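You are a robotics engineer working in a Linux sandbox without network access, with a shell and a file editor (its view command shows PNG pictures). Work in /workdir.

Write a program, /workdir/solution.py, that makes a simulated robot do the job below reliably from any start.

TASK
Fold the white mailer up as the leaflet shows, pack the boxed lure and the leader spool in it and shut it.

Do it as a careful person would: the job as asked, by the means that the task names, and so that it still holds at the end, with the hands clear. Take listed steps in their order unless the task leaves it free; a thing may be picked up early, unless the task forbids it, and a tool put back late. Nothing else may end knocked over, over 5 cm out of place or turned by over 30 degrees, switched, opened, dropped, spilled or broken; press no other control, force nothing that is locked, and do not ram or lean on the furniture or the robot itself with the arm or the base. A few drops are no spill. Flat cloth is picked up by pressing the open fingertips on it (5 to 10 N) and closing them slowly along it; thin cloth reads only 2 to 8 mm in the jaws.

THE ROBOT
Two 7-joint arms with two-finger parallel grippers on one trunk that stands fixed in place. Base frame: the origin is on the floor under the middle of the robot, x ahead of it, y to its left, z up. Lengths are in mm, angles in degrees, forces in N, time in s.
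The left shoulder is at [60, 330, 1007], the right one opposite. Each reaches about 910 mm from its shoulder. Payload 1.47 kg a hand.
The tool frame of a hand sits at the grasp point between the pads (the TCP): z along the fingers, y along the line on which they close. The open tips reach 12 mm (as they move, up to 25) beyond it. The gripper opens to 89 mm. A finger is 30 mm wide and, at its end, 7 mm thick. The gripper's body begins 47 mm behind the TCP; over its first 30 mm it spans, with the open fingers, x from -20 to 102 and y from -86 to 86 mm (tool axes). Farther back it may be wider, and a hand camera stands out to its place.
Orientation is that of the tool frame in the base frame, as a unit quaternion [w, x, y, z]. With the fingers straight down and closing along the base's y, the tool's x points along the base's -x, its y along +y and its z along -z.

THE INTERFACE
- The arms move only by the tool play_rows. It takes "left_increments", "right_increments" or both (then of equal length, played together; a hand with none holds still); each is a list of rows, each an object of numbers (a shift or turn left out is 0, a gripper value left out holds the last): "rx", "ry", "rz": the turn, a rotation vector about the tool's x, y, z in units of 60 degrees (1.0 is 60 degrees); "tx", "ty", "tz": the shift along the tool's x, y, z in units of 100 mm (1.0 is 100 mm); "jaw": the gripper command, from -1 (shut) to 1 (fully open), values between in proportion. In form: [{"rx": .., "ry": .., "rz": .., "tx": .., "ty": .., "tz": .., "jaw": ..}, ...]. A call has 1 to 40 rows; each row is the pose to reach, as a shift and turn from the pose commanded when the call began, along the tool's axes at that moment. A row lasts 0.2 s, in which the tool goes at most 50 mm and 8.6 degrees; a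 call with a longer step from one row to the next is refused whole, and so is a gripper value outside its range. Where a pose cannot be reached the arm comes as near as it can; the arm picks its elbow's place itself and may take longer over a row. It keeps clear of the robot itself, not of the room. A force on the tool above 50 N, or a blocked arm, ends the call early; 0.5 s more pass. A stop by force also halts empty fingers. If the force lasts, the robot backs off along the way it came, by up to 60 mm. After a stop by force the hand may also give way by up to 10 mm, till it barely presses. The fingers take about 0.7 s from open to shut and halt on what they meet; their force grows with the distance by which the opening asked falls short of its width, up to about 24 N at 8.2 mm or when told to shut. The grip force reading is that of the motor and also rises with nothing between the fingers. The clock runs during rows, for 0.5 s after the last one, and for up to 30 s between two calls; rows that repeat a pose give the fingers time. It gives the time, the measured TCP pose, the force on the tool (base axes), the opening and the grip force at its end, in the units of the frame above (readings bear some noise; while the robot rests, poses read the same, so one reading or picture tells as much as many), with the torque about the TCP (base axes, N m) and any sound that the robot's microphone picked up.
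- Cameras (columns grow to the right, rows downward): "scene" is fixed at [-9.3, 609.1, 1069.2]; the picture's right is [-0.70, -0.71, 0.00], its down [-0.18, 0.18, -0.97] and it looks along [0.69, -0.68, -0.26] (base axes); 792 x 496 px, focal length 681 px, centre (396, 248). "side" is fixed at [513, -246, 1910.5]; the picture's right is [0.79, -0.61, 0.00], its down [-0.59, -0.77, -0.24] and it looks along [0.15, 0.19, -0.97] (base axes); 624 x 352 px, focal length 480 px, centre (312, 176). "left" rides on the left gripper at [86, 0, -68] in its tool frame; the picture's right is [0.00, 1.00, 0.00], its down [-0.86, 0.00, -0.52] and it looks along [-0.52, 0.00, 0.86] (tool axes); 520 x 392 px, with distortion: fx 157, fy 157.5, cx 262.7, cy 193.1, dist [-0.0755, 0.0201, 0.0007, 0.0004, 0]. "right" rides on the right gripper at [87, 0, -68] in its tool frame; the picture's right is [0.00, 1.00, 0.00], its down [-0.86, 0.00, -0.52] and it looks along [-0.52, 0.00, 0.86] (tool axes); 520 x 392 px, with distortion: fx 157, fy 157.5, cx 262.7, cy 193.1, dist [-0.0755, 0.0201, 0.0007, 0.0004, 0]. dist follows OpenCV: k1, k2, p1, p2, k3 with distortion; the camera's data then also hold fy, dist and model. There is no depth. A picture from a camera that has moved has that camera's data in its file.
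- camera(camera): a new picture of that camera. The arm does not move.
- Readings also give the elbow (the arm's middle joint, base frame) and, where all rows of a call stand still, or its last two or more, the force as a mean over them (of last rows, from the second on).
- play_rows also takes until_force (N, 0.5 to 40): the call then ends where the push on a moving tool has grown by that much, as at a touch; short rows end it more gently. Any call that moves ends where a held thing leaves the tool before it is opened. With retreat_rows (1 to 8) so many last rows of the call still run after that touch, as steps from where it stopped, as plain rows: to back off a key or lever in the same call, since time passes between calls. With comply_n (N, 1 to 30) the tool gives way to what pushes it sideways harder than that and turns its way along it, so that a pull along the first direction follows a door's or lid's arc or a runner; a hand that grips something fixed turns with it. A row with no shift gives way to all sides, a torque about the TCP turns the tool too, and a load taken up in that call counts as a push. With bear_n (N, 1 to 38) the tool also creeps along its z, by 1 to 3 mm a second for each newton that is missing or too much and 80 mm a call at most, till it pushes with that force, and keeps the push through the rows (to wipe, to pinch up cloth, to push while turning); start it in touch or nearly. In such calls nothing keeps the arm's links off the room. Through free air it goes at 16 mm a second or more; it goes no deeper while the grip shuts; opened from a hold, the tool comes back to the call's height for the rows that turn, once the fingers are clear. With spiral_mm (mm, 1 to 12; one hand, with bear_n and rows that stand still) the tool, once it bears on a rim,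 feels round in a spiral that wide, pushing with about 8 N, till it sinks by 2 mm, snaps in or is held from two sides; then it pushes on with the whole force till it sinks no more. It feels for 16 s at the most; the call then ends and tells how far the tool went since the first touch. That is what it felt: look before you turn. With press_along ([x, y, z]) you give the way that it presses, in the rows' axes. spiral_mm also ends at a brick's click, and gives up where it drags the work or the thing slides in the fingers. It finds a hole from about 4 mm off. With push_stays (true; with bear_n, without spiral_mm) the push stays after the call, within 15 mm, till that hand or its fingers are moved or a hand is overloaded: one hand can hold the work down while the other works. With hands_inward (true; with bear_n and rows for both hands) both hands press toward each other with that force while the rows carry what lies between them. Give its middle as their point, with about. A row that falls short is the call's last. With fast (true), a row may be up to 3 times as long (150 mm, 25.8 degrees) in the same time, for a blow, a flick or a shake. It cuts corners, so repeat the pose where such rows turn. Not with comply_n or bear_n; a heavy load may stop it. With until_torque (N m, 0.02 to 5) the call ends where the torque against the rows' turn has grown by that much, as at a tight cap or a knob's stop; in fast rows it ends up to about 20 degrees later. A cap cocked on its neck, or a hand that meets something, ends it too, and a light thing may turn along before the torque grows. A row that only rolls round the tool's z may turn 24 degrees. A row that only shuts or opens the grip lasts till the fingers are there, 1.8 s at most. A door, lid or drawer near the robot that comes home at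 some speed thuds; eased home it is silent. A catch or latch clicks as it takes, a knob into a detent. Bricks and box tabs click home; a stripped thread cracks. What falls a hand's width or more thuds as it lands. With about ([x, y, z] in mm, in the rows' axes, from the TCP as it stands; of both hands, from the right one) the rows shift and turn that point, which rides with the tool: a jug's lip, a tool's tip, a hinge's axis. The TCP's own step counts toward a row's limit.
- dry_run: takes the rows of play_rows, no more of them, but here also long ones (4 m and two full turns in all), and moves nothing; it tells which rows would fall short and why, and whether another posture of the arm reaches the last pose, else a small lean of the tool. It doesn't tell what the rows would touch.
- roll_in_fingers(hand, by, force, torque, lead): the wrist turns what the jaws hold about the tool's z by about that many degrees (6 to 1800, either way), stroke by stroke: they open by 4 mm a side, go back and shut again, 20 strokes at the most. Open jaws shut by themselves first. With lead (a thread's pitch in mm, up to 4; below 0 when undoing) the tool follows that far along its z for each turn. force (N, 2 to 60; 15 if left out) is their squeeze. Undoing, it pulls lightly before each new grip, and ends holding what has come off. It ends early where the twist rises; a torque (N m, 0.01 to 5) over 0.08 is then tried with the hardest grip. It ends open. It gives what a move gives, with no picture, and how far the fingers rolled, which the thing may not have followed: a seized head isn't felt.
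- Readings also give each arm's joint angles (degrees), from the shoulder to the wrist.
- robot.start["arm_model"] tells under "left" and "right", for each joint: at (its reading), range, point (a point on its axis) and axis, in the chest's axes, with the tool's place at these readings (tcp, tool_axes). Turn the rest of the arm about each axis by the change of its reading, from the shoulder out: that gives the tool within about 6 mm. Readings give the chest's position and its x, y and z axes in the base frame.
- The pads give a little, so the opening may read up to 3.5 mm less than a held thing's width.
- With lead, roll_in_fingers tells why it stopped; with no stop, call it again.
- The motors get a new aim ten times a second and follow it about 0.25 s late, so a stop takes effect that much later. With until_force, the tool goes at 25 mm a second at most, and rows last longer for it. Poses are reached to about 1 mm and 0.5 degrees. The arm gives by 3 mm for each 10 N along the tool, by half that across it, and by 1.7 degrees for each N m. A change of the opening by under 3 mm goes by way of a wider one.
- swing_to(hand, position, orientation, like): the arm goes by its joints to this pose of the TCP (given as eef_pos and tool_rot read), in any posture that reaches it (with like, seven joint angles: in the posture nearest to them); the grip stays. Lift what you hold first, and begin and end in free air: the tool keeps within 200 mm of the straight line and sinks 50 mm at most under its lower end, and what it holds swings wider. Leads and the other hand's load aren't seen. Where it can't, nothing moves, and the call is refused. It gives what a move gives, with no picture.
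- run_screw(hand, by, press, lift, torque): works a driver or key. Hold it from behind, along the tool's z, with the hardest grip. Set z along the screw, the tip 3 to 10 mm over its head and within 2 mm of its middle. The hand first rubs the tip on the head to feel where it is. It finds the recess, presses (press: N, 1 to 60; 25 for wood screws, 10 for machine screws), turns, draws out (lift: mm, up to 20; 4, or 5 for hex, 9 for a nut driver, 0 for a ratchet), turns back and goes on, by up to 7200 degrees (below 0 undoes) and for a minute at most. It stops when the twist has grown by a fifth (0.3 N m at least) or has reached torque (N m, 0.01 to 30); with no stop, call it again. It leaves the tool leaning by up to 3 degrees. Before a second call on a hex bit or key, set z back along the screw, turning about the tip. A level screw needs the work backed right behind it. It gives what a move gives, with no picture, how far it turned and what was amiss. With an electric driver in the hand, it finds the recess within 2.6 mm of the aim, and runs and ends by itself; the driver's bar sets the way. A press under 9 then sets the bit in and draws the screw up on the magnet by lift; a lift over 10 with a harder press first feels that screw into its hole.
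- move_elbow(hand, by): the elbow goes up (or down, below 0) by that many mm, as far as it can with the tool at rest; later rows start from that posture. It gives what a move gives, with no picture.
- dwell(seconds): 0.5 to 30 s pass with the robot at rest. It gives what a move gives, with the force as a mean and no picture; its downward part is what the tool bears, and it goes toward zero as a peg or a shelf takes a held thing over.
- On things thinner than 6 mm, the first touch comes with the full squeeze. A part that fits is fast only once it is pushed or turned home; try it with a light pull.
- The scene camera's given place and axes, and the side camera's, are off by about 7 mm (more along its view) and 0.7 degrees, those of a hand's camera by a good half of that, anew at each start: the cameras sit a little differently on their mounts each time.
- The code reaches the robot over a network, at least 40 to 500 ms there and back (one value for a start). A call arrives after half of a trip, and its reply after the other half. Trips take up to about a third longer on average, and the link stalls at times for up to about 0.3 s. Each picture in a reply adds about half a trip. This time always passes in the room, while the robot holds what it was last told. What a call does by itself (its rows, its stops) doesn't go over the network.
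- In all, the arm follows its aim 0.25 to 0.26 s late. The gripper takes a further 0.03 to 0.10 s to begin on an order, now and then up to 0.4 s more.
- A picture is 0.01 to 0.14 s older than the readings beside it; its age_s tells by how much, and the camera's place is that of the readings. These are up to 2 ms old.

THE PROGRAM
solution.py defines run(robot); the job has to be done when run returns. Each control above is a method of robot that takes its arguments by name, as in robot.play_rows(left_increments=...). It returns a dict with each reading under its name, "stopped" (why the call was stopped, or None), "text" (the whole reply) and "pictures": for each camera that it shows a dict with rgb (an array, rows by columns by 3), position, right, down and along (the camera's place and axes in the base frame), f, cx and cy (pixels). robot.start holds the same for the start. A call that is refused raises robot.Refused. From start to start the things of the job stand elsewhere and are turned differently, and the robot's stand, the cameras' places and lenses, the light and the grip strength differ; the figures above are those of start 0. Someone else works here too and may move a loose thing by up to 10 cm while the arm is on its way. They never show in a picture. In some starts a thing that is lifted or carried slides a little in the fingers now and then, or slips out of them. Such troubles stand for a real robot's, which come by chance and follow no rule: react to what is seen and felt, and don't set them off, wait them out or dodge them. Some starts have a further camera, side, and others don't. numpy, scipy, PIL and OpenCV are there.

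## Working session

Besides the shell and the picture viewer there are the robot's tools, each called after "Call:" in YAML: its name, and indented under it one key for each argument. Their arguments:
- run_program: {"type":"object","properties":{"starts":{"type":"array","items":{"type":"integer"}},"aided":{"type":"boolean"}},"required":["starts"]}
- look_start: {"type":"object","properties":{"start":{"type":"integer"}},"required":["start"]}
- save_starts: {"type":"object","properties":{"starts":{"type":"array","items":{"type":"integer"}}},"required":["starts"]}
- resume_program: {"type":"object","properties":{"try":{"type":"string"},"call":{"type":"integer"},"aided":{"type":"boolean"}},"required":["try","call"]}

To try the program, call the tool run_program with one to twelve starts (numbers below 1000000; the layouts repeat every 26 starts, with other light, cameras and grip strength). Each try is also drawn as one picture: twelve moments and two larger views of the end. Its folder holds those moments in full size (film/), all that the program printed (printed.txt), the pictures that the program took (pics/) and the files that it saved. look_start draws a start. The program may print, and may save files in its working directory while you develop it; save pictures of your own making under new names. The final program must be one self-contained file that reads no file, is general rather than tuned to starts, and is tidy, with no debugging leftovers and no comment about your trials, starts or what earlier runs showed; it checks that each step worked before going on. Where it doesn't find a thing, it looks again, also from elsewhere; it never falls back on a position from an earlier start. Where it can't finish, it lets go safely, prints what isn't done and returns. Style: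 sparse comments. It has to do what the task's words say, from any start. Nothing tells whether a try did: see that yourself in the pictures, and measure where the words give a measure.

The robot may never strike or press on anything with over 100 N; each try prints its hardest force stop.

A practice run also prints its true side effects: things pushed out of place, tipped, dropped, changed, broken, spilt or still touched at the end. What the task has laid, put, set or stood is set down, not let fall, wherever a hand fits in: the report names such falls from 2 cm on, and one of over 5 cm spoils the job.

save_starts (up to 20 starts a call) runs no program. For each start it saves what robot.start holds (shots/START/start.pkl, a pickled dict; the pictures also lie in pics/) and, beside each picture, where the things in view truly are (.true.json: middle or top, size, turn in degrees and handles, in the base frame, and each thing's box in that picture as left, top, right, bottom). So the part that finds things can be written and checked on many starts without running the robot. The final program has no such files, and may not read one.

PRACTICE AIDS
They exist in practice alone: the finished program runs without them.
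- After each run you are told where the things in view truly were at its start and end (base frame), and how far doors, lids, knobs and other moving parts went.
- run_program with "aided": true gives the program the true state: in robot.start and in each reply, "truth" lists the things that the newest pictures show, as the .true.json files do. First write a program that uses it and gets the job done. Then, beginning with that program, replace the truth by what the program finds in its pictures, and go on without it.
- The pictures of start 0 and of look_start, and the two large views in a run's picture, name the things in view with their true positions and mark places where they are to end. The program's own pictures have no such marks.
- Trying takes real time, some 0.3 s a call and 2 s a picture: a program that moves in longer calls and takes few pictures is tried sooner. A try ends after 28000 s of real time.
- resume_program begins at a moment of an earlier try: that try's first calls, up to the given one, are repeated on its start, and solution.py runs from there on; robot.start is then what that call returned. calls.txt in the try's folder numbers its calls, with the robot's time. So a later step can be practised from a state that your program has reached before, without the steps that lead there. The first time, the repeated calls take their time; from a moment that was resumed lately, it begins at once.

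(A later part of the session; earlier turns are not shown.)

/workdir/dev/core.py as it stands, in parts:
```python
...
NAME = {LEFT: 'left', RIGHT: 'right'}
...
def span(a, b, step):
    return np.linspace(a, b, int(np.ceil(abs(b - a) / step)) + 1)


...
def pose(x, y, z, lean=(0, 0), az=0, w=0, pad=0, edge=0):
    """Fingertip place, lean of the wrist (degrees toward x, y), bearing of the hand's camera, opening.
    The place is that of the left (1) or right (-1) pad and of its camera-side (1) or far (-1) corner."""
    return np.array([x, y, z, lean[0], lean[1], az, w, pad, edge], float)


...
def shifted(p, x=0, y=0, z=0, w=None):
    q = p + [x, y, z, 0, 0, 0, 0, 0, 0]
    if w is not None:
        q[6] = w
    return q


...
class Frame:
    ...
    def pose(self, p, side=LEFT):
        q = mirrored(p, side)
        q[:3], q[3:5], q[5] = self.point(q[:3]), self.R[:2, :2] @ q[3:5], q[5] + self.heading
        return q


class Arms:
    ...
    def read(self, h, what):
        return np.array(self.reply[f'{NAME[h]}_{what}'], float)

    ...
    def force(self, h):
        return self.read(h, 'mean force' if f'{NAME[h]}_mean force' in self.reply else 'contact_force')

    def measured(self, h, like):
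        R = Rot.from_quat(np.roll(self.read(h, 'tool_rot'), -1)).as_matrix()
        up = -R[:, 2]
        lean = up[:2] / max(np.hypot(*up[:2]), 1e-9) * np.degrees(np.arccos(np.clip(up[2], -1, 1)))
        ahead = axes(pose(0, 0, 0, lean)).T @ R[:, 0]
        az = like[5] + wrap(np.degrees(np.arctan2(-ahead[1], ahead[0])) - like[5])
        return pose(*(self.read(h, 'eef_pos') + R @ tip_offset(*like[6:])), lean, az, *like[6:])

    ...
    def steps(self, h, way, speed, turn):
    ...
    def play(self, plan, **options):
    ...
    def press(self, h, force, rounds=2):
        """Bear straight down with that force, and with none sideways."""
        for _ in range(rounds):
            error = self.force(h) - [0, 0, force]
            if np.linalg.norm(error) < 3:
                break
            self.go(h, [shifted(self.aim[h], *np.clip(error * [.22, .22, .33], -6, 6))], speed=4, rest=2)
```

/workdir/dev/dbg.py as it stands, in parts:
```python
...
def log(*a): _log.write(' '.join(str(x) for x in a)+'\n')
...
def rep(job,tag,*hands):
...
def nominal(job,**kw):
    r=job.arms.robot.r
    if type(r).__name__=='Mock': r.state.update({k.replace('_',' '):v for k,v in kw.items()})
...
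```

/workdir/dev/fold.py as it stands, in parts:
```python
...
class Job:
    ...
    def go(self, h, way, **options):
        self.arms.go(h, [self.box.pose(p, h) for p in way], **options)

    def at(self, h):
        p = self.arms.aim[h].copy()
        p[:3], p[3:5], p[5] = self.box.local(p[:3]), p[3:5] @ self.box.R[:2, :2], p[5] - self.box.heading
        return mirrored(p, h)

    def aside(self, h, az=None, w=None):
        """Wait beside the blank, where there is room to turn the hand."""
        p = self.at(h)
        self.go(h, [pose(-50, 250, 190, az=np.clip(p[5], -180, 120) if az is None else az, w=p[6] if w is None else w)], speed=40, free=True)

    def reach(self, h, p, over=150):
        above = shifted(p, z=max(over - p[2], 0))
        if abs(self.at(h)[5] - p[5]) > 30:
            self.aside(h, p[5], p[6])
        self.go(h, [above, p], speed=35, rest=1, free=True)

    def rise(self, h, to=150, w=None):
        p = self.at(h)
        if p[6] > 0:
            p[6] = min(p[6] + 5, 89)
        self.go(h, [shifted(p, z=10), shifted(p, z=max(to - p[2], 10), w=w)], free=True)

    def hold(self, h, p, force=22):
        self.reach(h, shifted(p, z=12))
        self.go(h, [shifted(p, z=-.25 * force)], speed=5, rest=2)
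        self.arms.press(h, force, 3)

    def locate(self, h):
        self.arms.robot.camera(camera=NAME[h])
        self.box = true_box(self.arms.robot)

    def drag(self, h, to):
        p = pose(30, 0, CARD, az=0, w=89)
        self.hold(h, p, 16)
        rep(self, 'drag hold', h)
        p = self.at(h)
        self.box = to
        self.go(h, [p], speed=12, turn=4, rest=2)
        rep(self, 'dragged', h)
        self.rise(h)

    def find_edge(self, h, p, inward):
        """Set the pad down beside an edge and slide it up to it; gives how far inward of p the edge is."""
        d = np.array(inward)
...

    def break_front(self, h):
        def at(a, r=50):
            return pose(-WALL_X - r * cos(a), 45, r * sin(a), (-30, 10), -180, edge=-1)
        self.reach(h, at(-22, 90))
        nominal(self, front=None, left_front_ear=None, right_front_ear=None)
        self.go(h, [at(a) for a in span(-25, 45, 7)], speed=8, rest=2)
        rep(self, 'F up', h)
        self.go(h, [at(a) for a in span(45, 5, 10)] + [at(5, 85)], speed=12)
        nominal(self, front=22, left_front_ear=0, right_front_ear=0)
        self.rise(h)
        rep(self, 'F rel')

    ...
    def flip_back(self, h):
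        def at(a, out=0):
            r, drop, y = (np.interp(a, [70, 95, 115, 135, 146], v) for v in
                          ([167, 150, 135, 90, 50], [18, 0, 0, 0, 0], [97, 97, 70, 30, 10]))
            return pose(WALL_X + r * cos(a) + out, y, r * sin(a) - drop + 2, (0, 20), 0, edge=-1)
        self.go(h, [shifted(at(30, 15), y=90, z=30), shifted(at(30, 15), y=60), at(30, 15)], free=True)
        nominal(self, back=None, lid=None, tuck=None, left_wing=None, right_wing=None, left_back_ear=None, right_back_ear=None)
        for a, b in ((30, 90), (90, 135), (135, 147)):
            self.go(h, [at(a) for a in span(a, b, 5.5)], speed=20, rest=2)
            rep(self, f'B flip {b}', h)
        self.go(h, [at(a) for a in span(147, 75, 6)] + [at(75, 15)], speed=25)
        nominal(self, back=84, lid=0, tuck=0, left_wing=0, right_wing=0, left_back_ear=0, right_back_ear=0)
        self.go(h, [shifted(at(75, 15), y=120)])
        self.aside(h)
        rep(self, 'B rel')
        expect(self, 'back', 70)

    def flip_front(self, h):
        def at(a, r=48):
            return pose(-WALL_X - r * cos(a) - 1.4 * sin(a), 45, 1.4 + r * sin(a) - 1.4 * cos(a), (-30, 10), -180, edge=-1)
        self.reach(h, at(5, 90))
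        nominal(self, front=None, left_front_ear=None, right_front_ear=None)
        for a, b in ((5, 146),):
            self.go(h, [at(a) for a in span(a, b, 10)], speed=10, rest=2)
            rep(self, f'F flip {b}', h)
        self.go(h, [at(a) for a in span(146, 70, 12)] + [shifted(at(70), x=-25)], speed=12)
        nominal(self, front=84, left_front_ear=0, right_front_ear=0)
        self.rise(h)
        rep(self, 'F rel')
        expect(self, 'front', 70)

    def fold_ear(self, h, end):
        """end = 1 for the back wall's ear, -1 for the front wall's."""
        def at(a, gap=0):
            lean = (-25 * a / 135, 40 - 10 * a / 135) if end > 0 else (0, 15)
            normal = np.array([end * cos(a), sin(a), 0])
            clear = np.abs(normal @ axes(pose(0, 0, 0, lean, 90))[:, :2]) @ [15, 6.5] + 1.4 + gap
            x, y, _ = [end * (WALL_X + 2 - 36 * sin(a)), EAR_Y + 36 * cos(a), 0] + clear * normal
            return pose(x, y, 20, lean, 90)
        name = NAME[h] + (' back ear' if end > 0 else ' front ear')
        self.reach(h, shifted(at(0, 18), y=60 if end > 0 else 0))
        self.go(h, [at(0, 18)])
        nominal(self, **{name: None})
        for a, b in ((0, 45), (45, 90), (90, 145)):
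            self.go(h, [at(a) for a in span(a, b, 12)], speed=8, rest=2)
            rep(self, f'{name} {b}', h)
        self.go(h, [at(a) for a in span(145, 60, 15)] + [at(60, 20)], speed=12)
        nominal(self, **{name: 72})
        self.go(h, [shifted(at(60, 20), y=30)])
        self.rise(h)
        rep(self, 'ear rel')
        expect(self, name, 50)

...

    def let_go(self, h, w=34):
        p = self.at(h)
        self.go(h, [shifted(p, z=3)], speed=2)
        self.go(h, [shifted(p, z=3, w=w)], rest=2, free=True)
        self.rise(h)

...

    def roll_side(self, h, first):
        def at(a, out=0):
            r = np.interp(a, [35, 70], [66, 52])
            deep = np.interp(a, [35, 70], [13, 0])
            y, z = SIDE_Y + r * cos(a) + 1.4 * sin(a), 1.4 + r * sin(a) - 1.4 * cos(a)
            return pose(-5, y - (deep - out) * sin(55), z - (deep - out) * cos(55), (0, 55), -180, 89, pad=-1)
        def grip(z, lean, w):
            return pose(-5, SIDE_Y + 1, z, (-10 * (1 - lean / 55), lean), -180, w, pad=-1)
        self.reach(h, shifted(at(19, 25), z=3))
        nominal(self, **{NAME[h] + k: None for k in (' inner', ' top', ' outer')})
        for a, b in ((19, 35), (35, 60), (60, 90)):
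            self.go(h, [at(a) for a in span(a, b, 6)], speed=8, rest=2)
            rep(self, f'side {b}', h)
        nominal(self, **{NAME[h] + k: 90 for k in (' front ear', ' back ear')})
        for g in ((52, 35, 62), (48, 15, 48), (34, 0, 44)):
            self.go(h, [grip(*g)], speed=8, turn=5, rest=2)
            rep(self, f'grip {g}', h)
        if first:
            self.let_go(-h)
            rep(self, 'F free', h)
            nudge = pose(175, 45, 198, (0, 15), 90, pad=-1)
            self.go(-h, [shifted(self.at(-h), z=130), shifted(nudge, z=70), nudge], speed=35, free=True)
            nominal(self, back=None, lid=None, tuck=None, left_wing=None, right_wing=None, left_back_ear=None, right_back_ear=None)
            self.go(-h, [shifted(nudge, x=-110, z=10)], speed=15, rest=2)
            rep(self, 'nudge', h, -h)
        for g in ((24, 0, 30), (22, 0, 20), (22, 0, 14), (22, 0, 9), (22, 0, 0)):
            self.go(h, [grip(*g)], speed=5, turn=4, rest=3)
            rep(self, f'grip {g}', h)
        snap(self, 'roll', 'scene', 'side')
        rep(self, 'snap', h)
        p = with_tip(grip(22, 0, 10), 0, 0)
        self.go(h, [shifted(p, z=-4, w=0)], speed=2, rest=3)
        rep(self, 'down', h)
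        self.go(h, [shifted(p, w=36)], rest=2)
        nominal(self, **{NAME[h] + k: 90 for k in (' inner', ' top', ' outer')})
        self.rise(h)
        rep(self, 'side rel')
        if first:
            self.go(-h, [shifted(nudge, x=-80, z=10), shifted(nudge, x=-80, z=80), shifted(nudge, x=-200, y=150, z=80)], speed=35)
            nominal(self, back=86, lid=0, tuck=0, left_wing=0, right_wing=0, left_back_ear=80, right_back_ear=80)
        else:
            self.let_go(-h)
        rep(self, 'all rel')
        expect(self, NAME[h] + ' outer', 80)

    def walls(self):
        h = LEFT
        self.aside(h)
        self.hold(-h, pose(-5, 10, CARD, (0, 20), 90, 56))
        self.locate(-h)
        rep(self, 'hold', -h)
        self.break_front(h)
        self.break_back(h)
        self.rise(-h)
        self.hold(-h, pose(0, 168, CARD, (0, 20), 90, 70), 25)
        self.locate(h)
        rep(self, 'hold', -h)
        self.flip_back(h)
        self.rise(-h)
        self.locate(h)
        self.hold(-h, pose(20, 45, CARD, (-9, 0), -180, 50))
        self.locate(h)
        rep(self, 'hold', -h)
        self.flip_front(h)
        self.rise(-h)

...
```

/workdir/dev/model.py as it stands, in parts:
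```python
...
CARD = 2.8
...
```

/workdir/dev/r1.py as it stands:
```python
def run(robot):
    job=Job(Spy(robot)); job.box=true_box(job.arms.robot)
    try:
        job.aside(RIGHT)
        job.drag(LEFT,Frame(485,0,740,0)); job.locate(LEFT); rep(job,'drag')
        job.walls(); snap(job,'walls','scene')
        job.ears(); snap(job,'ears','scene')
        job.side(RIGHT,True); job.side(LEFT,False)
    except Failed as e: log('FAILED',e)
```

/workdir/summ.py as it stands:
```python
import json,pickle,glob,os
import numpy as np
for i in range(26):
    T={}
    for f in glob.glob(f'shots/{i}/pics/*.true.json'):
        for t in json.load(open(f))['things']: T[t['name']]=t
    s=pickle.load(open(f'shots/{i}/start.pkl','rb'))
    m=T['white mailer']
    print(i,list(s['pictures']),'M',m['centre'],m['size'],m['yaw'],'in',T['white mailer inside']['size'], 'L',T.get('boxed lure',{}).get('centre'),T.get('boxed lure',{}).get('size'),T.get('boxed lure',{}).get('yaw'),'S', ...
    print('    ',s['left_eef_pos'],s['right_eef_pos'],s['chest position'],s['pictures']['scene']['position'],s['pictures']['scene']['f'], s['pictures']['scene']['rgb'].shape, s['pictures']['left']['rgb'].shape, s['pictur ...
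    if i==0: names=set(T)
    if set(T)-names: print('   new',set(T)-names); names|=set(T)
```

```bash
cd /workdir/dev; python3 - <<'E'
s=open('fold.py').read()
a=s.index("    def drag(self"); b=s.index("    def break_front")
s=s[:a]+'''    def drag(self, h, to):
        p = pose(30, 0, CARD, az=0, w=70)
        self.hold(h, p, 16)
        rep(self, 'drag hold', h)
        p = shifted(self.at(h), w=75)
        self.box = to
        self.arms.play({h: self.arms.steps(h, [self.box.pose(p, h)], 4, 2)[:40]}, bear_n=16)
        rep(self, 'dragged', h)
        log(self.arms.measured(h, self.arms.aim[h]), self.arms.aim[h])
        self.rise(h)

'''+s[b:]
a=s.index("        if first:\n            self.let_go(-h)"); b=s.index("        for g in ((24, 0, 30)")
s=s[:a]+s[b:]
a=s.index("        if first:\n            self.go(-h, [shifted(nudge"); b=s.index("        rep(self, 'all rel')")
s=s[:a]+"        self.let_go(-h, 44)\n        nominal(self, back=88, front=88)\n"+s[b:]
s=s.replace("def roll_side(self, h, first):","def roll_side(self, h):")
s=s.replace("""        self.locate(h)
        self.roll_side(h, first)
        nominal(self, front=88)
""","""        self.locate(h)
        if first:
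            self.let_go(-h)
            self.aside(-h)
            self.locate(h)
            self.pinch_ears(-h)
            self.locate(h)
        self.roll_side(h)
""")
s=s.replace("    def let_go(self","""    def pinch_ears(self, h):
        p = pose(1, 96, 25, (-4, 0), -180, 44)
        self.reach(h, p)
        nominal(self, back=90, front=90, **{NAME[h] + k: None for k in (' front ear', ' back ear')})
        self.go(h, [shifted(p, w=0)], rest=4)
        rep(self, 'pinch ears', h)
        for z in range(5):
            self.go(h, [shifted(self.at(h), z=-6)], speed=3, rest=2)
            rep(self, 'ears down', h)
            if self.arms.force(h)[2] > 22:
                break
        self.arms.press(h, 14)
        rep(self, 'ears held', h)

    def let_go(self""")
s=s.replace("((30, 90), (90, 135), (135, 147))","((30, 135), (135, 156))").replace("span(147, 75, 6)","span(156, 75, 6)")
s=s.replace("((5, 146),)","((5, 150),)").replace("span(146, 70, 12)","span(150, 70, 12)")
s=s.replace("((0, 45), (45, 90), (90, 145))","((0, 145),)")
s=s.replace("((19, 35), (35, 60), (60, 90))","((19, 60), (60, 90))")
open('fold.py','w').write(s)
E
./mk fold.py r1.py; python3 mock.py "(490,0,740,0)" "ears held" "grip (34" 2>&1 | tail -42 | cut -c1-220; cat ../dev/summ.py 2>/dev/null | head -0; ls /workdir /workdir/pics | head -40; python3 /workdir/summ.py
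```

```text
ears down: 
ears down: 
ears down: 
ears held: 
side 60: r.j7=0 r.link-table=9 r.j2=7
side 90: r.j2=4 r.tip-rfe=-1 r.tip-rbe=1
grip (52, 35, 62): r.j2=7 r.tip-rfe=2
grip (48, 15, 48): r.tip-rfe=3
grip (34, 0, 44): r.tip-rfe=2 r.tip-rbe=2
grip (24, 0, 30): r.tip-rfe=3 r.tip-rbe=3 r.j2=6 r.link-rfe=3
grip (22, 0, 20): r.j2=6 r.tip-rfe=2 r.link-rfe=1 r.tip-rbe=2
grip (22, 0, 14): r.j2=6 r.link-rfe=1
grip (22, 0, 9): r.j2=6 r.tip-rfe=3 r.link-rfe=1 r.tip-rbe=3
grip (22, 0, 0): r.j2=6 r.tip-rfe=1 r.link-rfe=1 r.tip-rbe=1
snap: 
down: r.j2=6 r.tip-rfe=-1 r.link-rfe=-1 r.tip-rbe=-1
side rel: r.j2=6 r.link-rfe=1
all rel: 
pinch F: r.j7=1 r.j2=0
inner push: l.j7=4
inner twist: 
inner up: 
inner flip: 
inner rel: 
pinch inner: 
outer up: 
outer rel: 
side 60: l.j7=0 l.link-table=9 l.j2=7
side 90: l.j2=4
grip (52, 35, 62): l.j2=7
grip (48, 15, 48): 
grip (34, 0, 44): l.tip-lbe=2
grip (24, 0, 30): l.tip-lbe=3 l.j2=6
grip (22, 0, 20): l.j2=6 l.tip-lbe=2
grip (22, 0, 14): l.j2=6
grip (22, 0, 9): l.j2=6 l.tip-lbe=3
grip (22, 0, 0): l.j2=6 l.tip-lbe=1
snap: 
down: l.j2=6 l.tip-lbe=-1
side rel: l.j2=6
all rel: r.j2=2 r.j7=1
rows 1830
/workdir:
dev
lg
pics
runs
shots
solution.py
start0
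summ.py

/workdir/pics:
mock.pngTraceback (most recent call last):
  File "/workdir/summ.py", line 7, in <module>
    s=pickle.load(open(f'shots/{i}/start.pkl','rb'))
                  ~~~~^^^^^^^^^^^^^^^^^^^^^^^^^^^^^
FileNotFoundError: [Errno 2] No such file or directory: 'shots/0/start.pkl'
```

```bash
cd /workdir; python3 summ.py
```

```text
0 ['scene', 'right', 'left', 'side'] M [568.0, 0.0, 741.0] [186.0, 118.0, 3.0] -65.0 in [142.0, 91.0] L [649.0, 284.0, 749.0] [110.0, 45.0, 18.0] 15.0 S [753.0, -236.0, 748.0] [54.0, 54.0, 17.0] 12
     [411.5, 211.5, 1050.1] [357.5, -598.2, 1075.7] [0.0, 0.0, 1007.0] [  -9.3  609.1 1069.2] 681.4 (496, 792, 3) (392, 520, 3) 157.0
1 ['scene', 'right', 'left', 'side'] M [579.0, -59.0, 741.0] [186.0, 118.0, 3.0] -63.0 in [142.0, 91.0] L [621.0, 326.0, 749.0] [110.0, 45.0, 18.0] -151.0 S [573.0, -346.0, 748.0] [54.0, 54.0, 17.0] 16
     [449.7, 109.0, 1006.3] [427.6, -177.2, 1061.9] [0.0, 0.2, 1007.2] [  13.1 -639.1 1152.6] 681.4 (496, 792, 3) (392, 520, 3) 157.0
   new {'white mailer right outer wall', 'white mailer right front ear', 'white mailer right wall top', 'white mailer lid'}
2 ['scene', 'right', 'left', 'side'] M [683.0, -10.0, 741.0] [186.0, 118.0, 3.0] 124.0 in [142.0, 91.0] L [642.0, 282.0, 749.0] [110.0, 45.0, 18.0] 58.0 S [839.0, -250.0, 748.0] [54.0, 54.0, 17.0] 15
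     [353.1, 602.9, 1033.8] [487.3, -252.7, 991.7] [-0.0, -0.1, 1007.0] [  -7.6 -570.5 1059.4] 681.4 (496, 792, 3) (392, 520, 3) 157.0
   new {'white mailer tuck flap', 'white mailer right lid wing', 'white mailer right back ear'}
3 ['scene', 'right', 'left', 'side'] M [685.0, 36.0, 741.0] [186.0, 118.0, 3.0] 87.0 in [142.0, 91.0] L [873.0, 407.0, 749.0] [110.0, 45.0, 18.0] -95.0 S [725.0, -274.0, 748.0] [54.0, 54.0, 17.0] 4
     [334.2, 621.8, 991.3] [288.0, -515.6, 1083.3] [-0.0, 0.0, 1006.9] [ 329.  1071.6 1290.2] 681.4 (496, 792, 3) (392, 520, 3) 157.0
4 ['scene', 'right', 'left', 'side'] M [571.0, 122.0, 741.0] [186.0, 118.0, 3.0] -96.0 in [142.0, 91.0] L [792.0, 488.0, 749.0] [110.0, 45.0, 18.0] -178.0 S [681.0, -189.0, 748.0] [54.0, 54.0, 17.0] 11
     [291.2, 657.1, 1083.6] [389.5, -40.8, 1070.6] [-0.1, 0.1, 1007.1] [ 116.4 1077.7 1108.9] 681.4 (496, 792, 3) (392, 520, 3) 157.0
   new {'white mailer right inner wall'}
5 ['scene', 'right', 'left', 'side'] M [631.0, 31.0, 741.0] [186.0, 118.0, 3.0] 39.0 in [142.0, 91.0] L [768.0, 257.0, 749.0] [110.0, 45.0, 18.0] -170.0 S [730.0, -207.0, 748.0] [54.0, 54.0, 17.0] 4
     [341.1, 615.3, 997.5] [452.4, -665.4, 1033.6] [-0.0, 0.1, 1007.0] [1011.4 1021.6 1234.8] 643.4 (496, 792, 3) (392, 520, 3) 157.0
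6 ['scene', 'right', 'left', 'side'] M [580.0, 48.0, 741.0] [186.0, 118.0, 3.0] -107.0 in [142.0, 91.0] L [741.0, 325.0, 749.0] [110.0, 45.0, 18.0] -150.0 S [647.0, -311.0, 748.0] [54.0, 54.0, 17.0] 16
     [339.1, 617.3, 1042.6] [534.4, -203.8, 976.2] [0.0, -0.0, 1006.8] [ 360.  1035.9 1321.4] 681.4 (496, 792, 3) (392, 520, 3) 157.0
7 ['scene', 'right', 'left', 'side'] M [570.0, 0.0, 741.0] [186.0, 118.0, 3.0] -69.0 in [142.0, 91.0] L [686.0, 269.0, 749.0] [110.0, 45.0, 18.0] 107.0 S [769.0, -155.0, 748.0] [54.0, 54.0, 17.0] 4
     [342.6, 613.6, 1042.2] [362.9, -592.1, 1006.5] [-0.1, 0.1, 1006.9] [-154.8  752.4 1221. ] 681.4 (496, 792, 3) (392, 520, 3) 157.0
8 ['scene', 'right', 'left', 'side'] M [631.0, -164.0, 741.0] [186.0, 118.0, 3.0] 52.0 in [142.0, 91.0] L [567.0, 186.0, 749.0] [110.0, 45.0, 18.0] -83.0 S [848.0, -370.0, 748.0] [54.0, 54.0, 17.0] 14
     [452.1, 99.8, 1012.7] [292.7, -655.9, 1056.2] [0.1, -0.0, 1006.9] [ 244.9  652.3 1305.5] 621.4 (496, 792, 3) (392, 520, 3) 157.0
9 ['scene', 'right', 'left', 'side'] M [535.0, -35.0, 741.0] [186.0, 118.0, 3.0] -82.0 in [142.0, 91.0] L [816.0, 393.0, 749.0] [110.0, 45.0, 18.0] 71.0 S [712.0, -311.0, 748.0] [54.0, 54.0, 17.0] 12
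     [373.6, 117.0, 1072.8] [351.6, -605.0, 1024.0] [0.1, -0.1, 1006.8] [-182.3 1030.6 1195.4] 681.4 (496, 792, 3) (392, 520, 3) 157.0
10 ['scene', 'right', 'left', 'side'] M [557.0, 112.0, 741.0] [186.0, 118.0, 3.0] -108.0 in [142.0, 91.0] L [791.0, 503.0, 749.0] [110.0, 45.0, 18.0] 161.0 S [790.0, -108.0, 748.0] [54.0, 54.0, 17.0] 15
     [286.1, 660.7, 1083.3] [447.2, -119.4, 975.2] [0.1, 0.0, 1007.1] [ 398.2 1151.4 1279.7] 681.4 (496, 792, 3) (392, 520, 3) 157.0
11 ['scene', 'right', 'left', 'side'] M [568.0, -96.0, 741.0] [186.0, 118.0, 3.0] -79.0 in [142.0, 91.0] L [791.0, 186.0, 749.0] [110.0, 45.0, 18.0] 18.0 S [750.0, -429.0, 748.0] [54.0, 54.0, 17.0] 4
     [393.2, 552.2, 1078.6] [305.3, -646.6, 1037.1] [-0.2, 0.0, 1007.0] [ -45.7  847.7 1099.5] 681.4 (496, 792, 3) (392, 520, 3) 157.0
12 ['scene', 'right', 'left', 'side'] M [570.0, 113.0, 741.0] [186.0, 118.0, 3.0] -86.0 in [142.0, 91.0] L [769.0, 363.0, 749.0] [110.0, 45.0, 18.0] 66.0 S [783.0, -180.0, 748.0] [54.0, 54.0, 17.0] 4
     [306.1, 645.7, 1028.1] [304.0, -493.7, 1002.4] [-0.1, -0.1, 1007.1] [ 651.8 1157.8 1152.8] 652.1 (496, 792, 3) (392, 520, 3) 157.0
13 ['scene', 'right', 'left', 'side'] M [567.0, 23.0, 741.0] [186.0, 118.0, 3.0] -93.0 in [142.0, 91.0] L [791.0, 298.0, 749.0] [110.0, 45.0, 18.0] -120.0 S [745.0, -188.0, 748.0] [54.0, 54.0, 17.0] 4
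     [337.4, 618.9, 1021.4] [367.7, -586.3, 980.2] [-0.2, -0.0, 1007.1] [ 782.  1038.6 1333.6] 681.4 (496, 792, 3) (392, 520, 3) 157.0
14 ['scene', 'right', 'left', 'side'] M [561.0, -161.0, 741.0] [186.0, 118.0, 3.0] -77.0 in [142.0, 91.0] L [814.0, 281.0, 749.0] [110.0, 45.0, 18.0] -65.0 S [720.0, -341.0, 748.0] [54.0, 54.0, 17.0] 10
     [387.8, 54.3, 1075.1] [238.7, -563.1, 1083.6] [0.0, 0.1, 1007.1] [ 142.9  811.8 1098.1] 681.4 (496, 792, 3) (392, 520, 3) 157.0
15 ['scene', 'right', 'left', 'side'] M [608.0, 117.0, 741.0] [186.0, 118.0, 3.0] -75.0 in [142.0, 91.0] L [673.0, 495.0, 749.0] [110.0, 45.0, 18.0] -123.0 S [739.0, -189.0, 748.0] [54.0, 54.0, 17.0] 12
     [432.5, 313.1, 1028.6] [310.5, -483.4, 1007.1] [0.0, -0.1, 1007.0] [ 160.8  955.9 1153.9] 681.4 (496, 792, 3) (392, 520, 3) 157.0
16 ['scene', 'right', 'left', 'side'] M [580.0, -58.0, 741.0] [186.0, 118.0, 3.0] -114.0 in [142.0, 91.0] L [816.0, 292.0, 749.0] [110.0, 45.0, 18.0] -82.0 S [720.0, -406.0, 748.0] [54.0, 54.0, 17.0] 4
     [375.9, 576.1, 1082.6] [327.9, -627.6, 1037.5] [-0.2, -0.0, 1007.0] [-127.5  696.2 1324.4] 681.4 (496, 792, 3) (392, 520, 3) 157.0
17 ['scene', 'right', 'left', 'side'] M [583.0, -17.0, 741.0] [186.0, 118.0, 3.0] -93.0 in [142.0, 91.0] L [781.0, 210.0, 749.0] [110.0, 45.0, 18.0] -99.0 S [683.0, -345.0, 748.0] [54.0, 54.0, 17.0] 5
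     [457.4, 659.2, 977.1] [336.9, -619.4, 1026.7] [0.0, 0.1, 1007.0] [-381.7 1050.6 1320.8] 681.4 (496, 792, 3) (392, 520, 3) 157.0
   new {'teal t-shirt'}
18 ['scene', 'right', 'left', 'side'] M [569.0, -6.0, 741.0] [186.0, 118.0, 3.0] -81.0 in [142.0, 91.0] L [698.0, 280.0, 749.0] [110.0, 45.0, 18.0] -63.0 S [745.0, -362.0, 748.0] [54.0, 54.0, 17.0] 4
     [448.3, 669.8, 1008.6] [344.3, -611.9, 1019.7] [0.0, 0.0, 1006.7] [-389.1  991.6 1441.6] 681.4 (496, 792, 3) (392, 520, 3) 157.0
19 ['scene', 'right', 'left', 'side'] M [569.0, 102.0, 741.0] [186.0, 118.0, 3.0] -112.0 in [142.0, 91.0] L [834.0, 271.0, 749.0] [110.0, 45.0, 18.0] -78.0 S [747.0, -217.0, 748.0] [54.0, 54.0, 17.0] 16
     [464.7, 263.5, 1007.3] [295.3, -506.0, 992.2] [-0.1, -0.0, 1007.0] [ 526.7  820.8 1270.4] 627.4 (496, 792, 3) (392, 520, 3) 157.0
20 ['scene', 'right', 'left', 'side'] M [611.0, -12.0, 741.0] [186.0, 118.0, 3.0] 61.0 in [142.0, 91.0] L [760.0, 393.0, 749.0] [110.0, 45.0, 18.0] -82.0 S [702.0, -333.0, 748.0] [54.0, 54.0, 17.0] 4
     [350.7, 605.4, 1052.2] [355.5, -600.6, 1017.9] [0.2, 0.1, 1006.9] [  36.6  935.5 1101.1] 681.4 (496, 792, 3) (392, 520, 3) 157.0
21 ['scene', 'right', 'left', 'side'] M [614.0, 71.0, 741.0] [186.0, 118.0, 3.0] 152.0 in [142.0, 91.0] L [586.0, 310.0, 749.0] [110.0, 45.0, 18.0] -177.0 S [736.0, -168.0, 748.0] [54.0, 54.0, 17.0] 12
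     [445.8, 294.3, 1037.6] [381.5, -568.8, 1118.4] [0.0, 0.0, 1007.1] [ 115.5 1027.6 1412.9] 681.4 (496, 792, 3) (392, 520, 3) 157.0
22 ['scene', 'right', 'left', 'side'] M [579.0, 60.0, 741.0] [186.0, 118.0, 3.0] -95.0 in [142.0, 91.0] L [778.0, 313.0, 749.0] [110.0, 45.0, 18.0] -4.0 S [721.0, -222.0, 748.0] [54.0, 54.0, 17.0] 4
     [329.5, 626.4, 1036.4] [290.9, -511.8, 985.2] [-0.1, -0.1, 1006.9] [ 389.  1048.1 1349.4] 681.4 (496, 792, 3) (392, 520, 3) 157.0
23 ['scene', 'right', 'left', 'side'] M [572.0, 48.0, 741.0] [186.0, 118.0, 3.0] -94.0 in [142.0, 91.0] L [781.0, 262.0, 749.0] [110.0, 45.0, 18.0] 99.0 S [652.0, -338.0, 748.0] [54.0, 54.0, 17.0] 13
     [346.9, 609.2, 999.6] [553.1, -258.4, 986.3] [-0.1, -0.0, 1007.0] [ -27.5 1273.9 1223.4] 681.4 (496, 792, 3) (392, 520, 3) 157.0
24 ['scene', 'right', 'left', 'side'] M [595.0, 76.0, 741.0] [186.0, 118.0, 3.0] -110.0 in [142.0, 91.0] L [843.0, 331.0, 749.0] [110.0, 45.0, 18.0] -83.0 S [661.0, -277.0, 748.0] [54.0, 54.0, 17.0] 4
     [328.6, 626.9, 1039.8] [375.4, -577.0, 1076.2] [0.1, -0.0, 1006.7] [-375.2 1050.8 1254.4] 681.4 (496, 792, 3) (392, 520, 3) 157.0
25 ['scene', 'right', 'left', 'side'] M [579.0, 94.0, 741.0] [186.0, 118.0, 3.0] -79.0 in [142.0, 91.0] L [688.0, 445.0, 749.0] [110.0, 45.0, 18.0] -16.0 S [667.0, -256.0, 748.0] [54.0, 54.0, 17.0] 12
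     [308.4, 644.1, 1057.0] [452.5, -96.9, 1053.0] [-0.0, -0.2, 1007.0] [-203.3  760.9 1067.8] 681.4 (496, 792, 3) (392, 520, 3) 157.0
```

View /workdir/pics/mock.png

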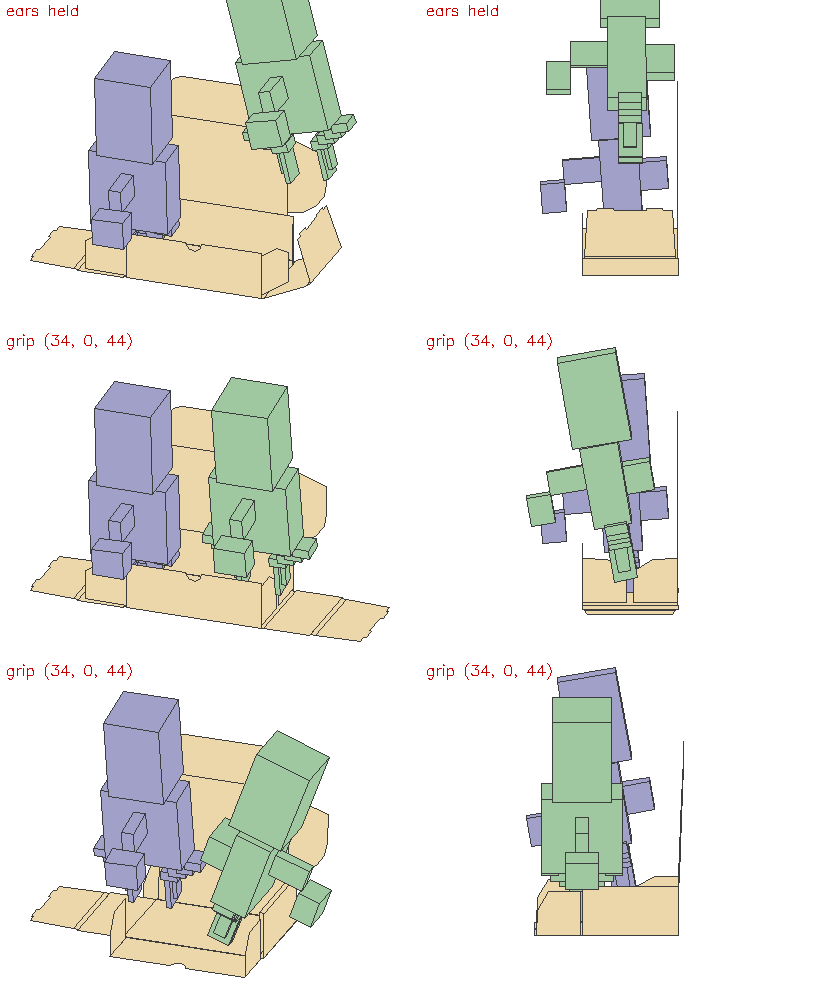

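Call:
run_program:
  starts: [23,22]
  aided: true

```text
start 23: the program ran to its end; ended at 225 s after 88 calls; force stops 1, the hardest at 50 N; side effects: mailer front is still touched; picture: runs/025_start23/film.png
truly, at the start (base frame, mm): white mailer middle [572.0, 48.0, 741.0], turned -94.0 degrees; boxed lure middle [781.0, 262.0, 749.0], turned 99.0 degrees; white mailer inside top [576.0, 47.0, 743.0], turned -94.0 degrees; leader spool middle [652.0, -338.0, 748.0], turned 86.0 degrees; white mailer right inner wall middle [557.0, -143.0, 741.0], turned to 0.0 degrees (shut 90.0, open 0.0); white mailer right wall top middle [559.0, -110.0, 741.0], turned to 0.0 degrees (shut 90.0, open 0.0); white mailer right outer wall middle [562.0, -76.0, 741.0], turned to -0.0 degrees (shut 90.0, open 0.0); white mailer right back ear middle [651.0, -75.0, 741.0], turned to 0.0 degrees (shut 90.0, open 0.0); white mailer right front ear middle [475.0, -61.0, 741.0], turned to -0.0 degrees (shut 90.0, open 0.0); white mailer right lid wing middle [741.0, -70.0, 741.0], turned to 0.0 degrees (shut 90.0, open 0.0); white mailer back wall middle [661.0, 41.0, 741.0], turned to -0.0 degrees (shut 90.0, open 0.0); white mailer front wall middle [483.0, 55.0, 741.0], turned to 0.0 degrees (shut 90.0, open 0.0); white mailer lid middle [749.0, 34.0, 741.0], turned to -0.0 degrees (shut 90.0, open 0.0)
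truly, at the end (base frame, mm): white mailer middle [507.0, 18.0, 742.0], turned -95.0 degrees; boxed lure middle [781.0, 262.0, 749.0], turned 99.0 degrees; white mailer inside top [511.0, 18.0, 743.0], turned -95.0 degrees; leader spool middle [652.0, -338.0, 748.0], turned 86.0 degrees; white mailer front wall middle [437.0, 24.0, 770.0], turned to 69.3 degrees (shut 90.0, open 0.0); white mailer left front ear middle [470.0, 117.0, 778.0], turned to 78.8 degrees (shut 90.0, open 0.0); white mailer left back ear middle [561.0, 112.0, 778.0], turned to 71.6 degrees (shut 90.0, open 0.0); white mailer left outer wall middle [518.0, 142.0, 742.0], turned to 0.2 degrees (shut 90.0, open 0.0); white mailer back wall middle [576.0, 12.0, 770.0], turned to 69.6 degrees (shut 90.0, open 0.0); white mailer left wall top middle [521.0, 175.0, 742.0], turned to -0.1 degrees (shut 90.0, open 0.0); white mailer right front ear middle [426.0, -91.0, 768.0], turned to -4.1 degrees (shut 90.0, open 0.0); white mailer lid middle [606.0, 9.0, 853.0], turned to 0.6 degrees (shut 90.0, open 0.0); white mailer left lid wing middle [615.0, 113.0, 854.0], turned to 1.3 degrees (shut 90.0, open 0.0); white mailer left inner wall middle [524.0, 209.0, 742.0], turned to -0.1 degrees (shut 90.0, open 0.0); white mailer right outer wall middle [496.0, -105.0, 742.0], turned to 0.2 degrees (shut 90.0, open 0.0); white mailer right back ear middle [566.0, -104.0, 769.0], turned to -0.9 degrees (shut 90.0, open 0.0)
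truly, parts that move: white mailer right inner wall turns from 90 (shut) to 0 (open) degrees: 0 at the start, 0 to 0.9 on the way, 0.2 at the end; white mailer right wall top turns from 90 (shut) to 0 (open) degrees: 0 at the start, -0.8 to 0 on the way, -0.5 at the end; white mailer right outer wall turns from 90 (shut) to 0 (open) degrees: -0 at the start, -0 to 0.6 on the way, 0.2 at the end; white mailer right back ear turns from 90 (shut) to 0 (open) degrees: 0 at the start, -9.3 to 0.3 on the way, -0.9 at the end; white mailer right front ear turns from 90 (shut) to 0 (open) degrees: -0 at the start, -16.9 to 0.3 on the way, -4.1 at the end; white mailer right lid wing turns from 90 (shut) to 0 (open) degrees: 0 at the start, 0 to 0.1 on the way, 0 at the end; white mailer back wall turns from 90 (shut) to 0 (open) degrees: -0 at the start, -0 to 141.6 on the way, 69.6 at the end; white mailer front wall turns from 90 (shut) to 0 (open) degrees: 0 at the start, 0 to 142.9 on the way, 69.3 at the end

start 22: the program ran to its end; ended at 133 s after 46 calls; force stops 0; side effects: none; picture: runs/025_start22/film.png
truly, at the start (base frame, mm): white mailer middle [579.0, 60.0, 741.0], turned -95.0 degrees; boxed lure middle [778.0, 313.0, 749.0], turned -4.0 degrees; white mailer inside top [583.0, 59.0, 743.0], turned -95.0 degrees; leader spool middle [721.0, -222.0, 748.0], turned 112.0 degrees
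truly, at the end (base frame, mm): white mailer middle [501.0, 20.0, 741.0], turned -95.0 degrees; boxed lure middle [778.0, 313.0, 749.0], turned -4.0 degrees; white mailer inside top [505.0, 19.0, 743.0], turned -95.0 degrees; leader spool middle [721.0, -222.0, 748.0], turned 112.0 degrees; white mailer right lid wing middle [579.0, -93.0, 857.0], turned to 0.2 degrees (shut 90.0, open 0.0); white mailer right inner wall middle [483.0, -171.0, 741.0], turned to 0.4 degrees (shut 90.0, open 0.0); white mailer right wall top middle [486.0, -138.0, 742.0], turned to -0.4 degrees (shut 90.0, open 0.0); white mailer left lid wing middle [598.0, 115.0, 857.0], turned to 1.4 degrees (shut 90.0, open 0.0); white mailer right back ear middle [556.0, -102.0, 770.0], turned to -1.0 degrees (shut 90.0, open 0.0); white mailer right front ear middle [404.0, -88.0, 752.0], turned to 0.2 degrees (shut 90.0, open 0.0); white mailer right outer wall middle [489.0, -104.0, 742.0], turned to 0.0 degrees (shut 90.0, open 0.0); white mailer left inner wall middle [519.0, 210.0, 742.0], turned to 0.1 degrees (shut 90.0, open 0.0); white mailer left wall top middle [516.0, 177.0, 742.0], turned to 0.0 degrees (shut 90.0, open 0.0); white mailer left front ear middle [426.0, 143.0, 752.0], turned to -0.0 degrees (shut 90.0, open 0.0); white mailer left outer wall middle [513.0, 143.0, 742.0], turned to 0.0 degrees (shut 90.0, open 0.0); white mailer left back ear middle [578.0, 129.0, 770.0], turned to -1.0 degrees (shut 90.0, open 0.0)
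truly, parts that move: white mailer right inner wall turns from 90 (shut) to 0 (open) degrees: 0 at the start, 0 to 0.8 on the way, 0.4 at the end; white mailer right wall top turns from 90 (shut) to 0 (open) degrees: 0 at the start, -0.7 to 0 on the way, -0.4 at the end; white mailer right outer wall turns from 90 (shut) to 0 (open) degrees: -0 at the start, -0 to 0.1 on the way, 0 at the end; white mailer right front ear turns from 90 (shut) to 0 (open) degrees: -0 at the start, -0 to 0.2 on the way, 0.2 at the end; white mailer right back ear turns from 90 (shut) to 0 (open) degrees: 0 at the start, -10.1 to 0.2 on the way, -1 at the end; white mailer front wall turns from 90 (shut) to 0 (open) degrees: 0 at the start, 0 to 48.5 on the way, 22 at the end; white mailer right lid wing turns from 90 (shut) to 0 (open) degrees: 0 at the start, 0 to 0.2 on the way, 0.2 at the end; white mailer back wall turns from 90 (shut) to 0 (open) degrees: -0 at the start, -0 to 141.9 on the way, 75.3 at the end
```

```bash
cd /workdir; for d in $(ls -d runs/* | tail -2); do echo $d; grep -v -E "ear (rel|145)|inner (push|twist)" $d/log.txt | cut -c1-200; done
```

```text
runs/025_start22
[7] drag hold: lF[-3.9  0.8 14.4] w72 M[580, 59, 741, -5, 0]
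[8] dragged: lF[ 4.4  3.6 14.3] w82 M[508, 22, 741, -6, 0]
[523.8   1.9 710.3  -0.8   0.1   0.1  75.    0.    0. ] [512.7   0.7 732.7   0.    0.    0.   75.    0.    0. ]
  [9] STOP stopped in row 4 (left hand): the held thing left the tool; the commanded pose is now the measured one
[11] drag: M[503, 22, 741, -6, 0]
[18] hold: rF[-3.  -1.2 22.5] w58
[21] F up: lF[-2.2  0.5 -2.6] w0 F=48
[23] F rel: F=22
[26] B push: lF[7.2 0.6 0.2] w71
[27] B twist: lF[ 5.1  0.7 -0.1] w71 B=3 L=3
[28] B 35: lF[3.5 1.9 0.7] w71 B=26 L=14 lw=9
[29] B 68: lF[ 1.   0.6 -0.2] w70 B=63 L=10
[31] B rel: B=25 L=0 lw=1
[37] hold: rF[-2.7 -0.2 24.4] w74
[39] B flip 135: lF[ 0.6 -0.1  1.1] w0 B=133 L=5
[40] B flip 156: lF[ 3.6  2.4 13.9] w0 rbe=-9 B=142 L=1 lbe=-9
[43] B rel: rbe=-1 B=76 lbe=-1 M[501, 21, 742, -5, 0]
  [46] STOP stopped in row 27 (right hand): the arm was blocked (forearm on something outside); the commanded pose is now 
FAILED stopped in row 27 (right hand): the arm was blocked (forearm on something outside); the commanded pose is now the measured one
runs/025_start23
[7] drag hold: lF[-3.1  0.9 13.3] w72 M[573, 47, 741, -4, 0]
[8] dragged: lF[3.4 1.6 8.6] w81 M[506, 19, 741, -5, 0]
[519.   -0.5 716.7  -0.3   0.3  -0.1  75.    0.    0. ] [513.2   0.6 732.9   0.    0.    0.   75.    0.    0. ]
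  [9] STOP stopped in row 4 (left hand): the held thing left the tool; the commanded pose is now the measured one
[11] drag:
[19] hold: rF[-2.8 -1.6 20.4] w57
[22] F up: lF[-2.6  0.9 -3. ] w0 F=47
[24] F rel: F=21
[27] B push: lF[ 6.8  0.6 -0.2] w71
[28] B twist: lF[5.4 1.1 0.1] w71 B=4 L=3
[29] B 35: lF[3.9 1.4 0.8] w71 B=27 L=13 lw=7
[30] B 68: lF[ 1.2  1.  -0.7] w71 B=63 L=11 lw=9
[32] B rel: B=25 L=0 lw=1
[39] hold: rF[-3.6 -0.4 25.6] w72
[41] B flip 135: lF[1.  0.1 1. ] w0 B=133 L=5 M[504, 19, 742, -4, 0]
[42] B flip 156: lF[ 3.2  3.  15. ] w0 rbe=-9 B=142 L=2 lbe=-9
[45] B rel: rbe=-1 B=75 lbe=-1
[54] hold: rF[-2.2 -3.4 21.2] w51
[57] F flip 150: lF[-7.   2.4 10. ] w0 rfe=-17 F=143 lfe=-17
[59] F rel: rfe=-4 F=74 lfe=-4
[68] pinch F: rF[-2.6 -1.1 11.5] w3 B=70 F=90
  [88] STOP stopped in row 9 (left hand): the force on the tool passed its limit at 50 N (the readings are from after the 
FAILED stopped in row 9 (left hand): the force on the tool passed its limit at 50 N (the readings are from after the stop); the commanded pose is now the measured one
```

View /workdir/runs/025_start22/film.png

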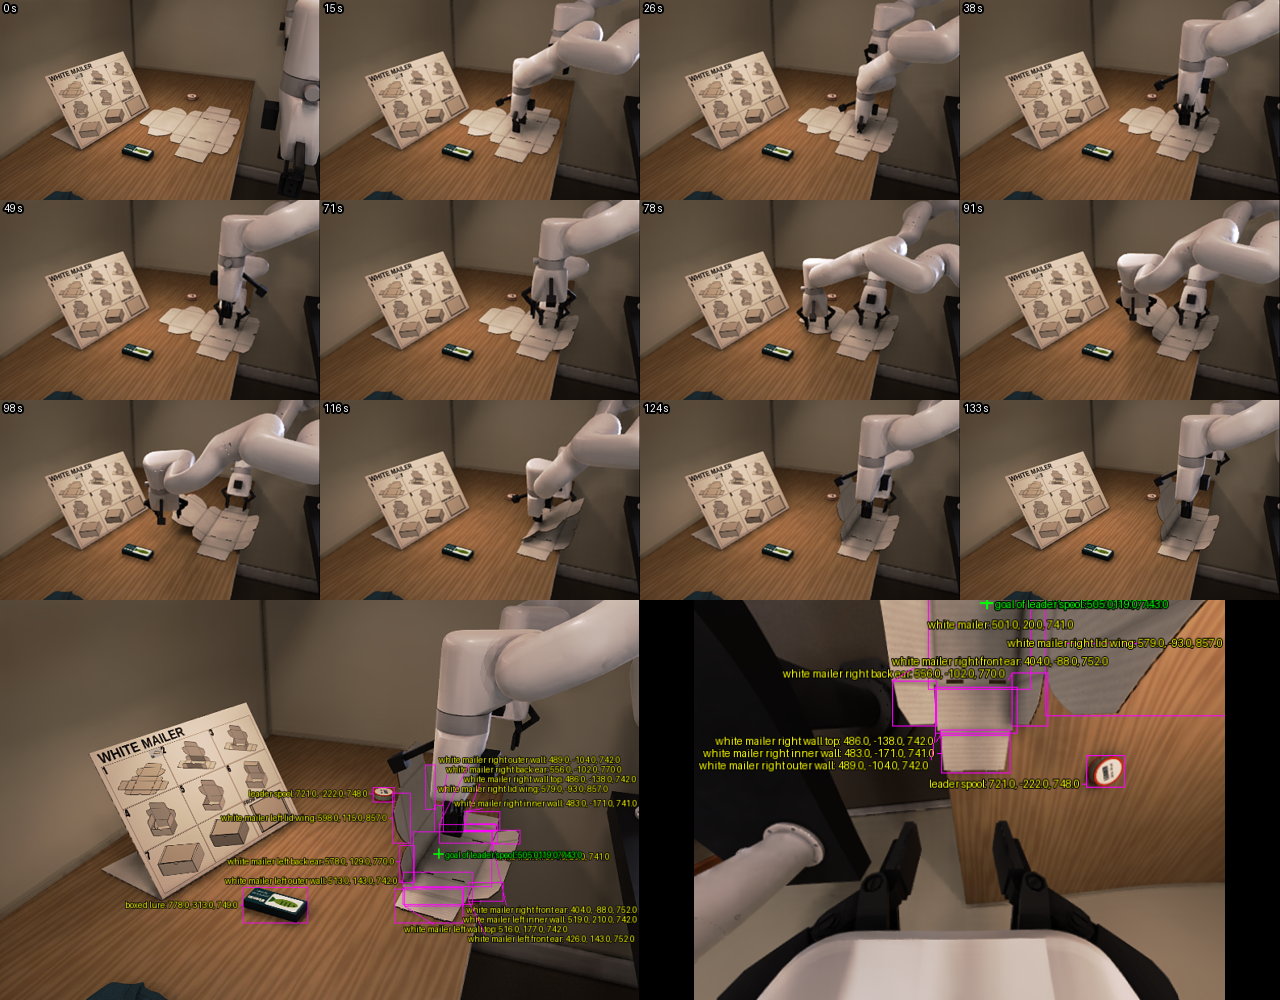

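```bash
cd /workdir; ls runs/025_start22/film runs/025_start22/pics; cat runs/025_start22/printed.txt | head; cat runs/025_start22/calls.txt | tr '\n' ';'; cat dev/kin.py
```

```text
runs/025_start22/film:
00_0s.png
01_15s.png
02_26s.png
03_38s.png
04_49s.png
05_71s.png
06_78s.png
07_91s.png
08_98s.png
09_116s.png
10_124s.png
11_133s.png

runs/025_start22/pics:
000_left.json
000_left.png
000_right.json
000_right.png
000_scene.json
000_scene.png
000_side.json
000_side.png
014_left.json
014_left.png
023_right.json
023_right.png
049_left.json
049_left.png
060_left.json
060_left.png
1 3.6 s play_rows;2 9.7 s play_rows;3 13.1 s play_rows;4 15.1 s play_rows;5 16.6 s play_rows;6 18.0 s play_rows;7 19.4 s play_rows;8 25.8 s play_rows;9 27.4 s play_rows;10 30.3 s play_rows;11 30.6 s camera;12 33.0 s play_rows;13 36.2 s play_rows;14 38.2 s play_rows;15 39.7 s play_rows;16 41.1 s play_rows;17 42.5 s play_rows;18 42.8 s camera;19 48.8 s play_rows;20 53.2 s play_rows;21 57.6 s play_rows;22 60.0 s play_rows;23 62.1 s play_rows;24 70.9 s play_rows;25 75.0 s play_rows;26 78.0 s play_rows;27 81.0 s play_rows;28 84.2 s play_rows;29 87.6 s play_rows;30 90.4 s play_rows;31 92.7 s play_rows;32 94.9 s play_rows;33 97.7 s play_rows;34 99.7 s play_rows;35 101.1 s play_rows;36 102.5 s play_rows;37 102.9 s camera;38 107.7 s play_rows;39 113.1 s play_rows;40 115.7 s play_rows;41 119.8 s play_rows;42 121.5 s play_rows;43 123.5 s play_rows;44 125.5 s play_rows;45 125.8 s camera;46 132.9 s play_rows;import numpy as np, pickle
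from scipy.spatial.transform import Rotation as Rot
def rv(a,t):
    K=np.array([[0,-a[2],a[1]],[a[2],0,-a[0]],[-a[1],a[0],0]]); return np.eye(3)+np.sin(t)*K+(1-np.cos(t))*K@K
class Kin:
    def __init__(s,start,h):
        m=start['arm_model'][h]; s.at=np.radians(m['at']); s.lim=np.radians(m['range'])
        C=np.array(start['chest axes']).T; c=np.array(start['chest position'])
        s.p=np.array(m['point'])@C.T+c; s.a=np.array(m['axis'])@C.T; s.a/=np.linalg.norm(s.a,axis=1)[:,None]
        s.t=C@np.array(m['tcp'])+c; s.R=C@np.array(m['tool_axes']).T; s.q=np.radians(start[h+'_joint angles']); s.sg=1 if h=='left' else -1
    def fk(s,q):
        R=np.eye(3); t=np.zeros(3); P=[];A=[]
        for i in range(7):
            P.append(R@s.p[i]+t); A.append(R@s.a[i]); Ri=rv(s.a[i],q[i]-s.at[i]); t=t+R@(s.p[i]-Ri@s.p[i]); R=R@Ri
        return R@s.t+t,R@s.R,np.array(P),np.array(A)
    def ik(s,p,R,q=None,n=30):
        q=(s.q if q is None else q).copy(); mid=s.lim.mean(1); half=(s.lim[:,1]-s.lim[:,0])/2
        for it in range(n):
            pc,Rc,P,A=s.fk(q); e=np.r_[(p-pc)/300,Rot.from_matrix(R@Rc.T).as_rotvec()]
            if it>2 and np.abs(e).max()<3e-4: break
            J=np.r_[np.cross(A,pc-P).T/300,A.T]; Ji=J.T@np.linalg.inv(J@J.T+1e-3*np.eye(6))
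            d=Ji@e; st=((q<=s.lim[:,0]+1e-6)&(d<0))|((q>=s.lim[:,1]-1e-6)&(d>0))
            if st.any(): J[:,st]=0; Ji=J.T@np.linalg.inv(J@J.T+1e-4*np.eye(6))
            g=-((q-mid)/half)**5*.1; g[2]-=.15*q[2]
            dq=Ji@e+((np.eye(7)-Ji@J)@g if it<3 else 0); dq*=min(1,.3/np.abs(dq).max())
            q=np.clip(q+dq,s.lim[:,0],s.lim[:,1])
        pc,Rc,P,A=s.fk(q)
        return q,np.linalg.norm(pc-p),np.degrees(Rot.from_matrix(R@Rc.T).magnitude()),P
if __name__=='__main__':
    st=pickle.load(open('../shots/0/start.pkl','rb')); K=Kin(st,'left')
    R0=np.diag([1.,-1,-1])
    def O(l,az): return Rot.from_rotvec(np.radians([-l[1],l[0],0])).as_matrix()@Rot.from_euler('z',az,degrees=True).as_matrix()@R0
    for l in ((0,0),(5,0),(5,15),(5,25),(5,35),(-20,0),(-40,0)):
        o=[]
        for y in (-100,0,60,120,200):
            q=np.radians([20,0,0,120,0,70,60.]); best=None
            for x in range(550,1000,5):
                q,ep,er,P=K.ik(np.array([x,y,760.]),O(l,90),q)
                if ep>1 or er>.5: break
                best=x,int(np.degrees(q[3]))
            o.append((y,best))
        print(l,o)
```

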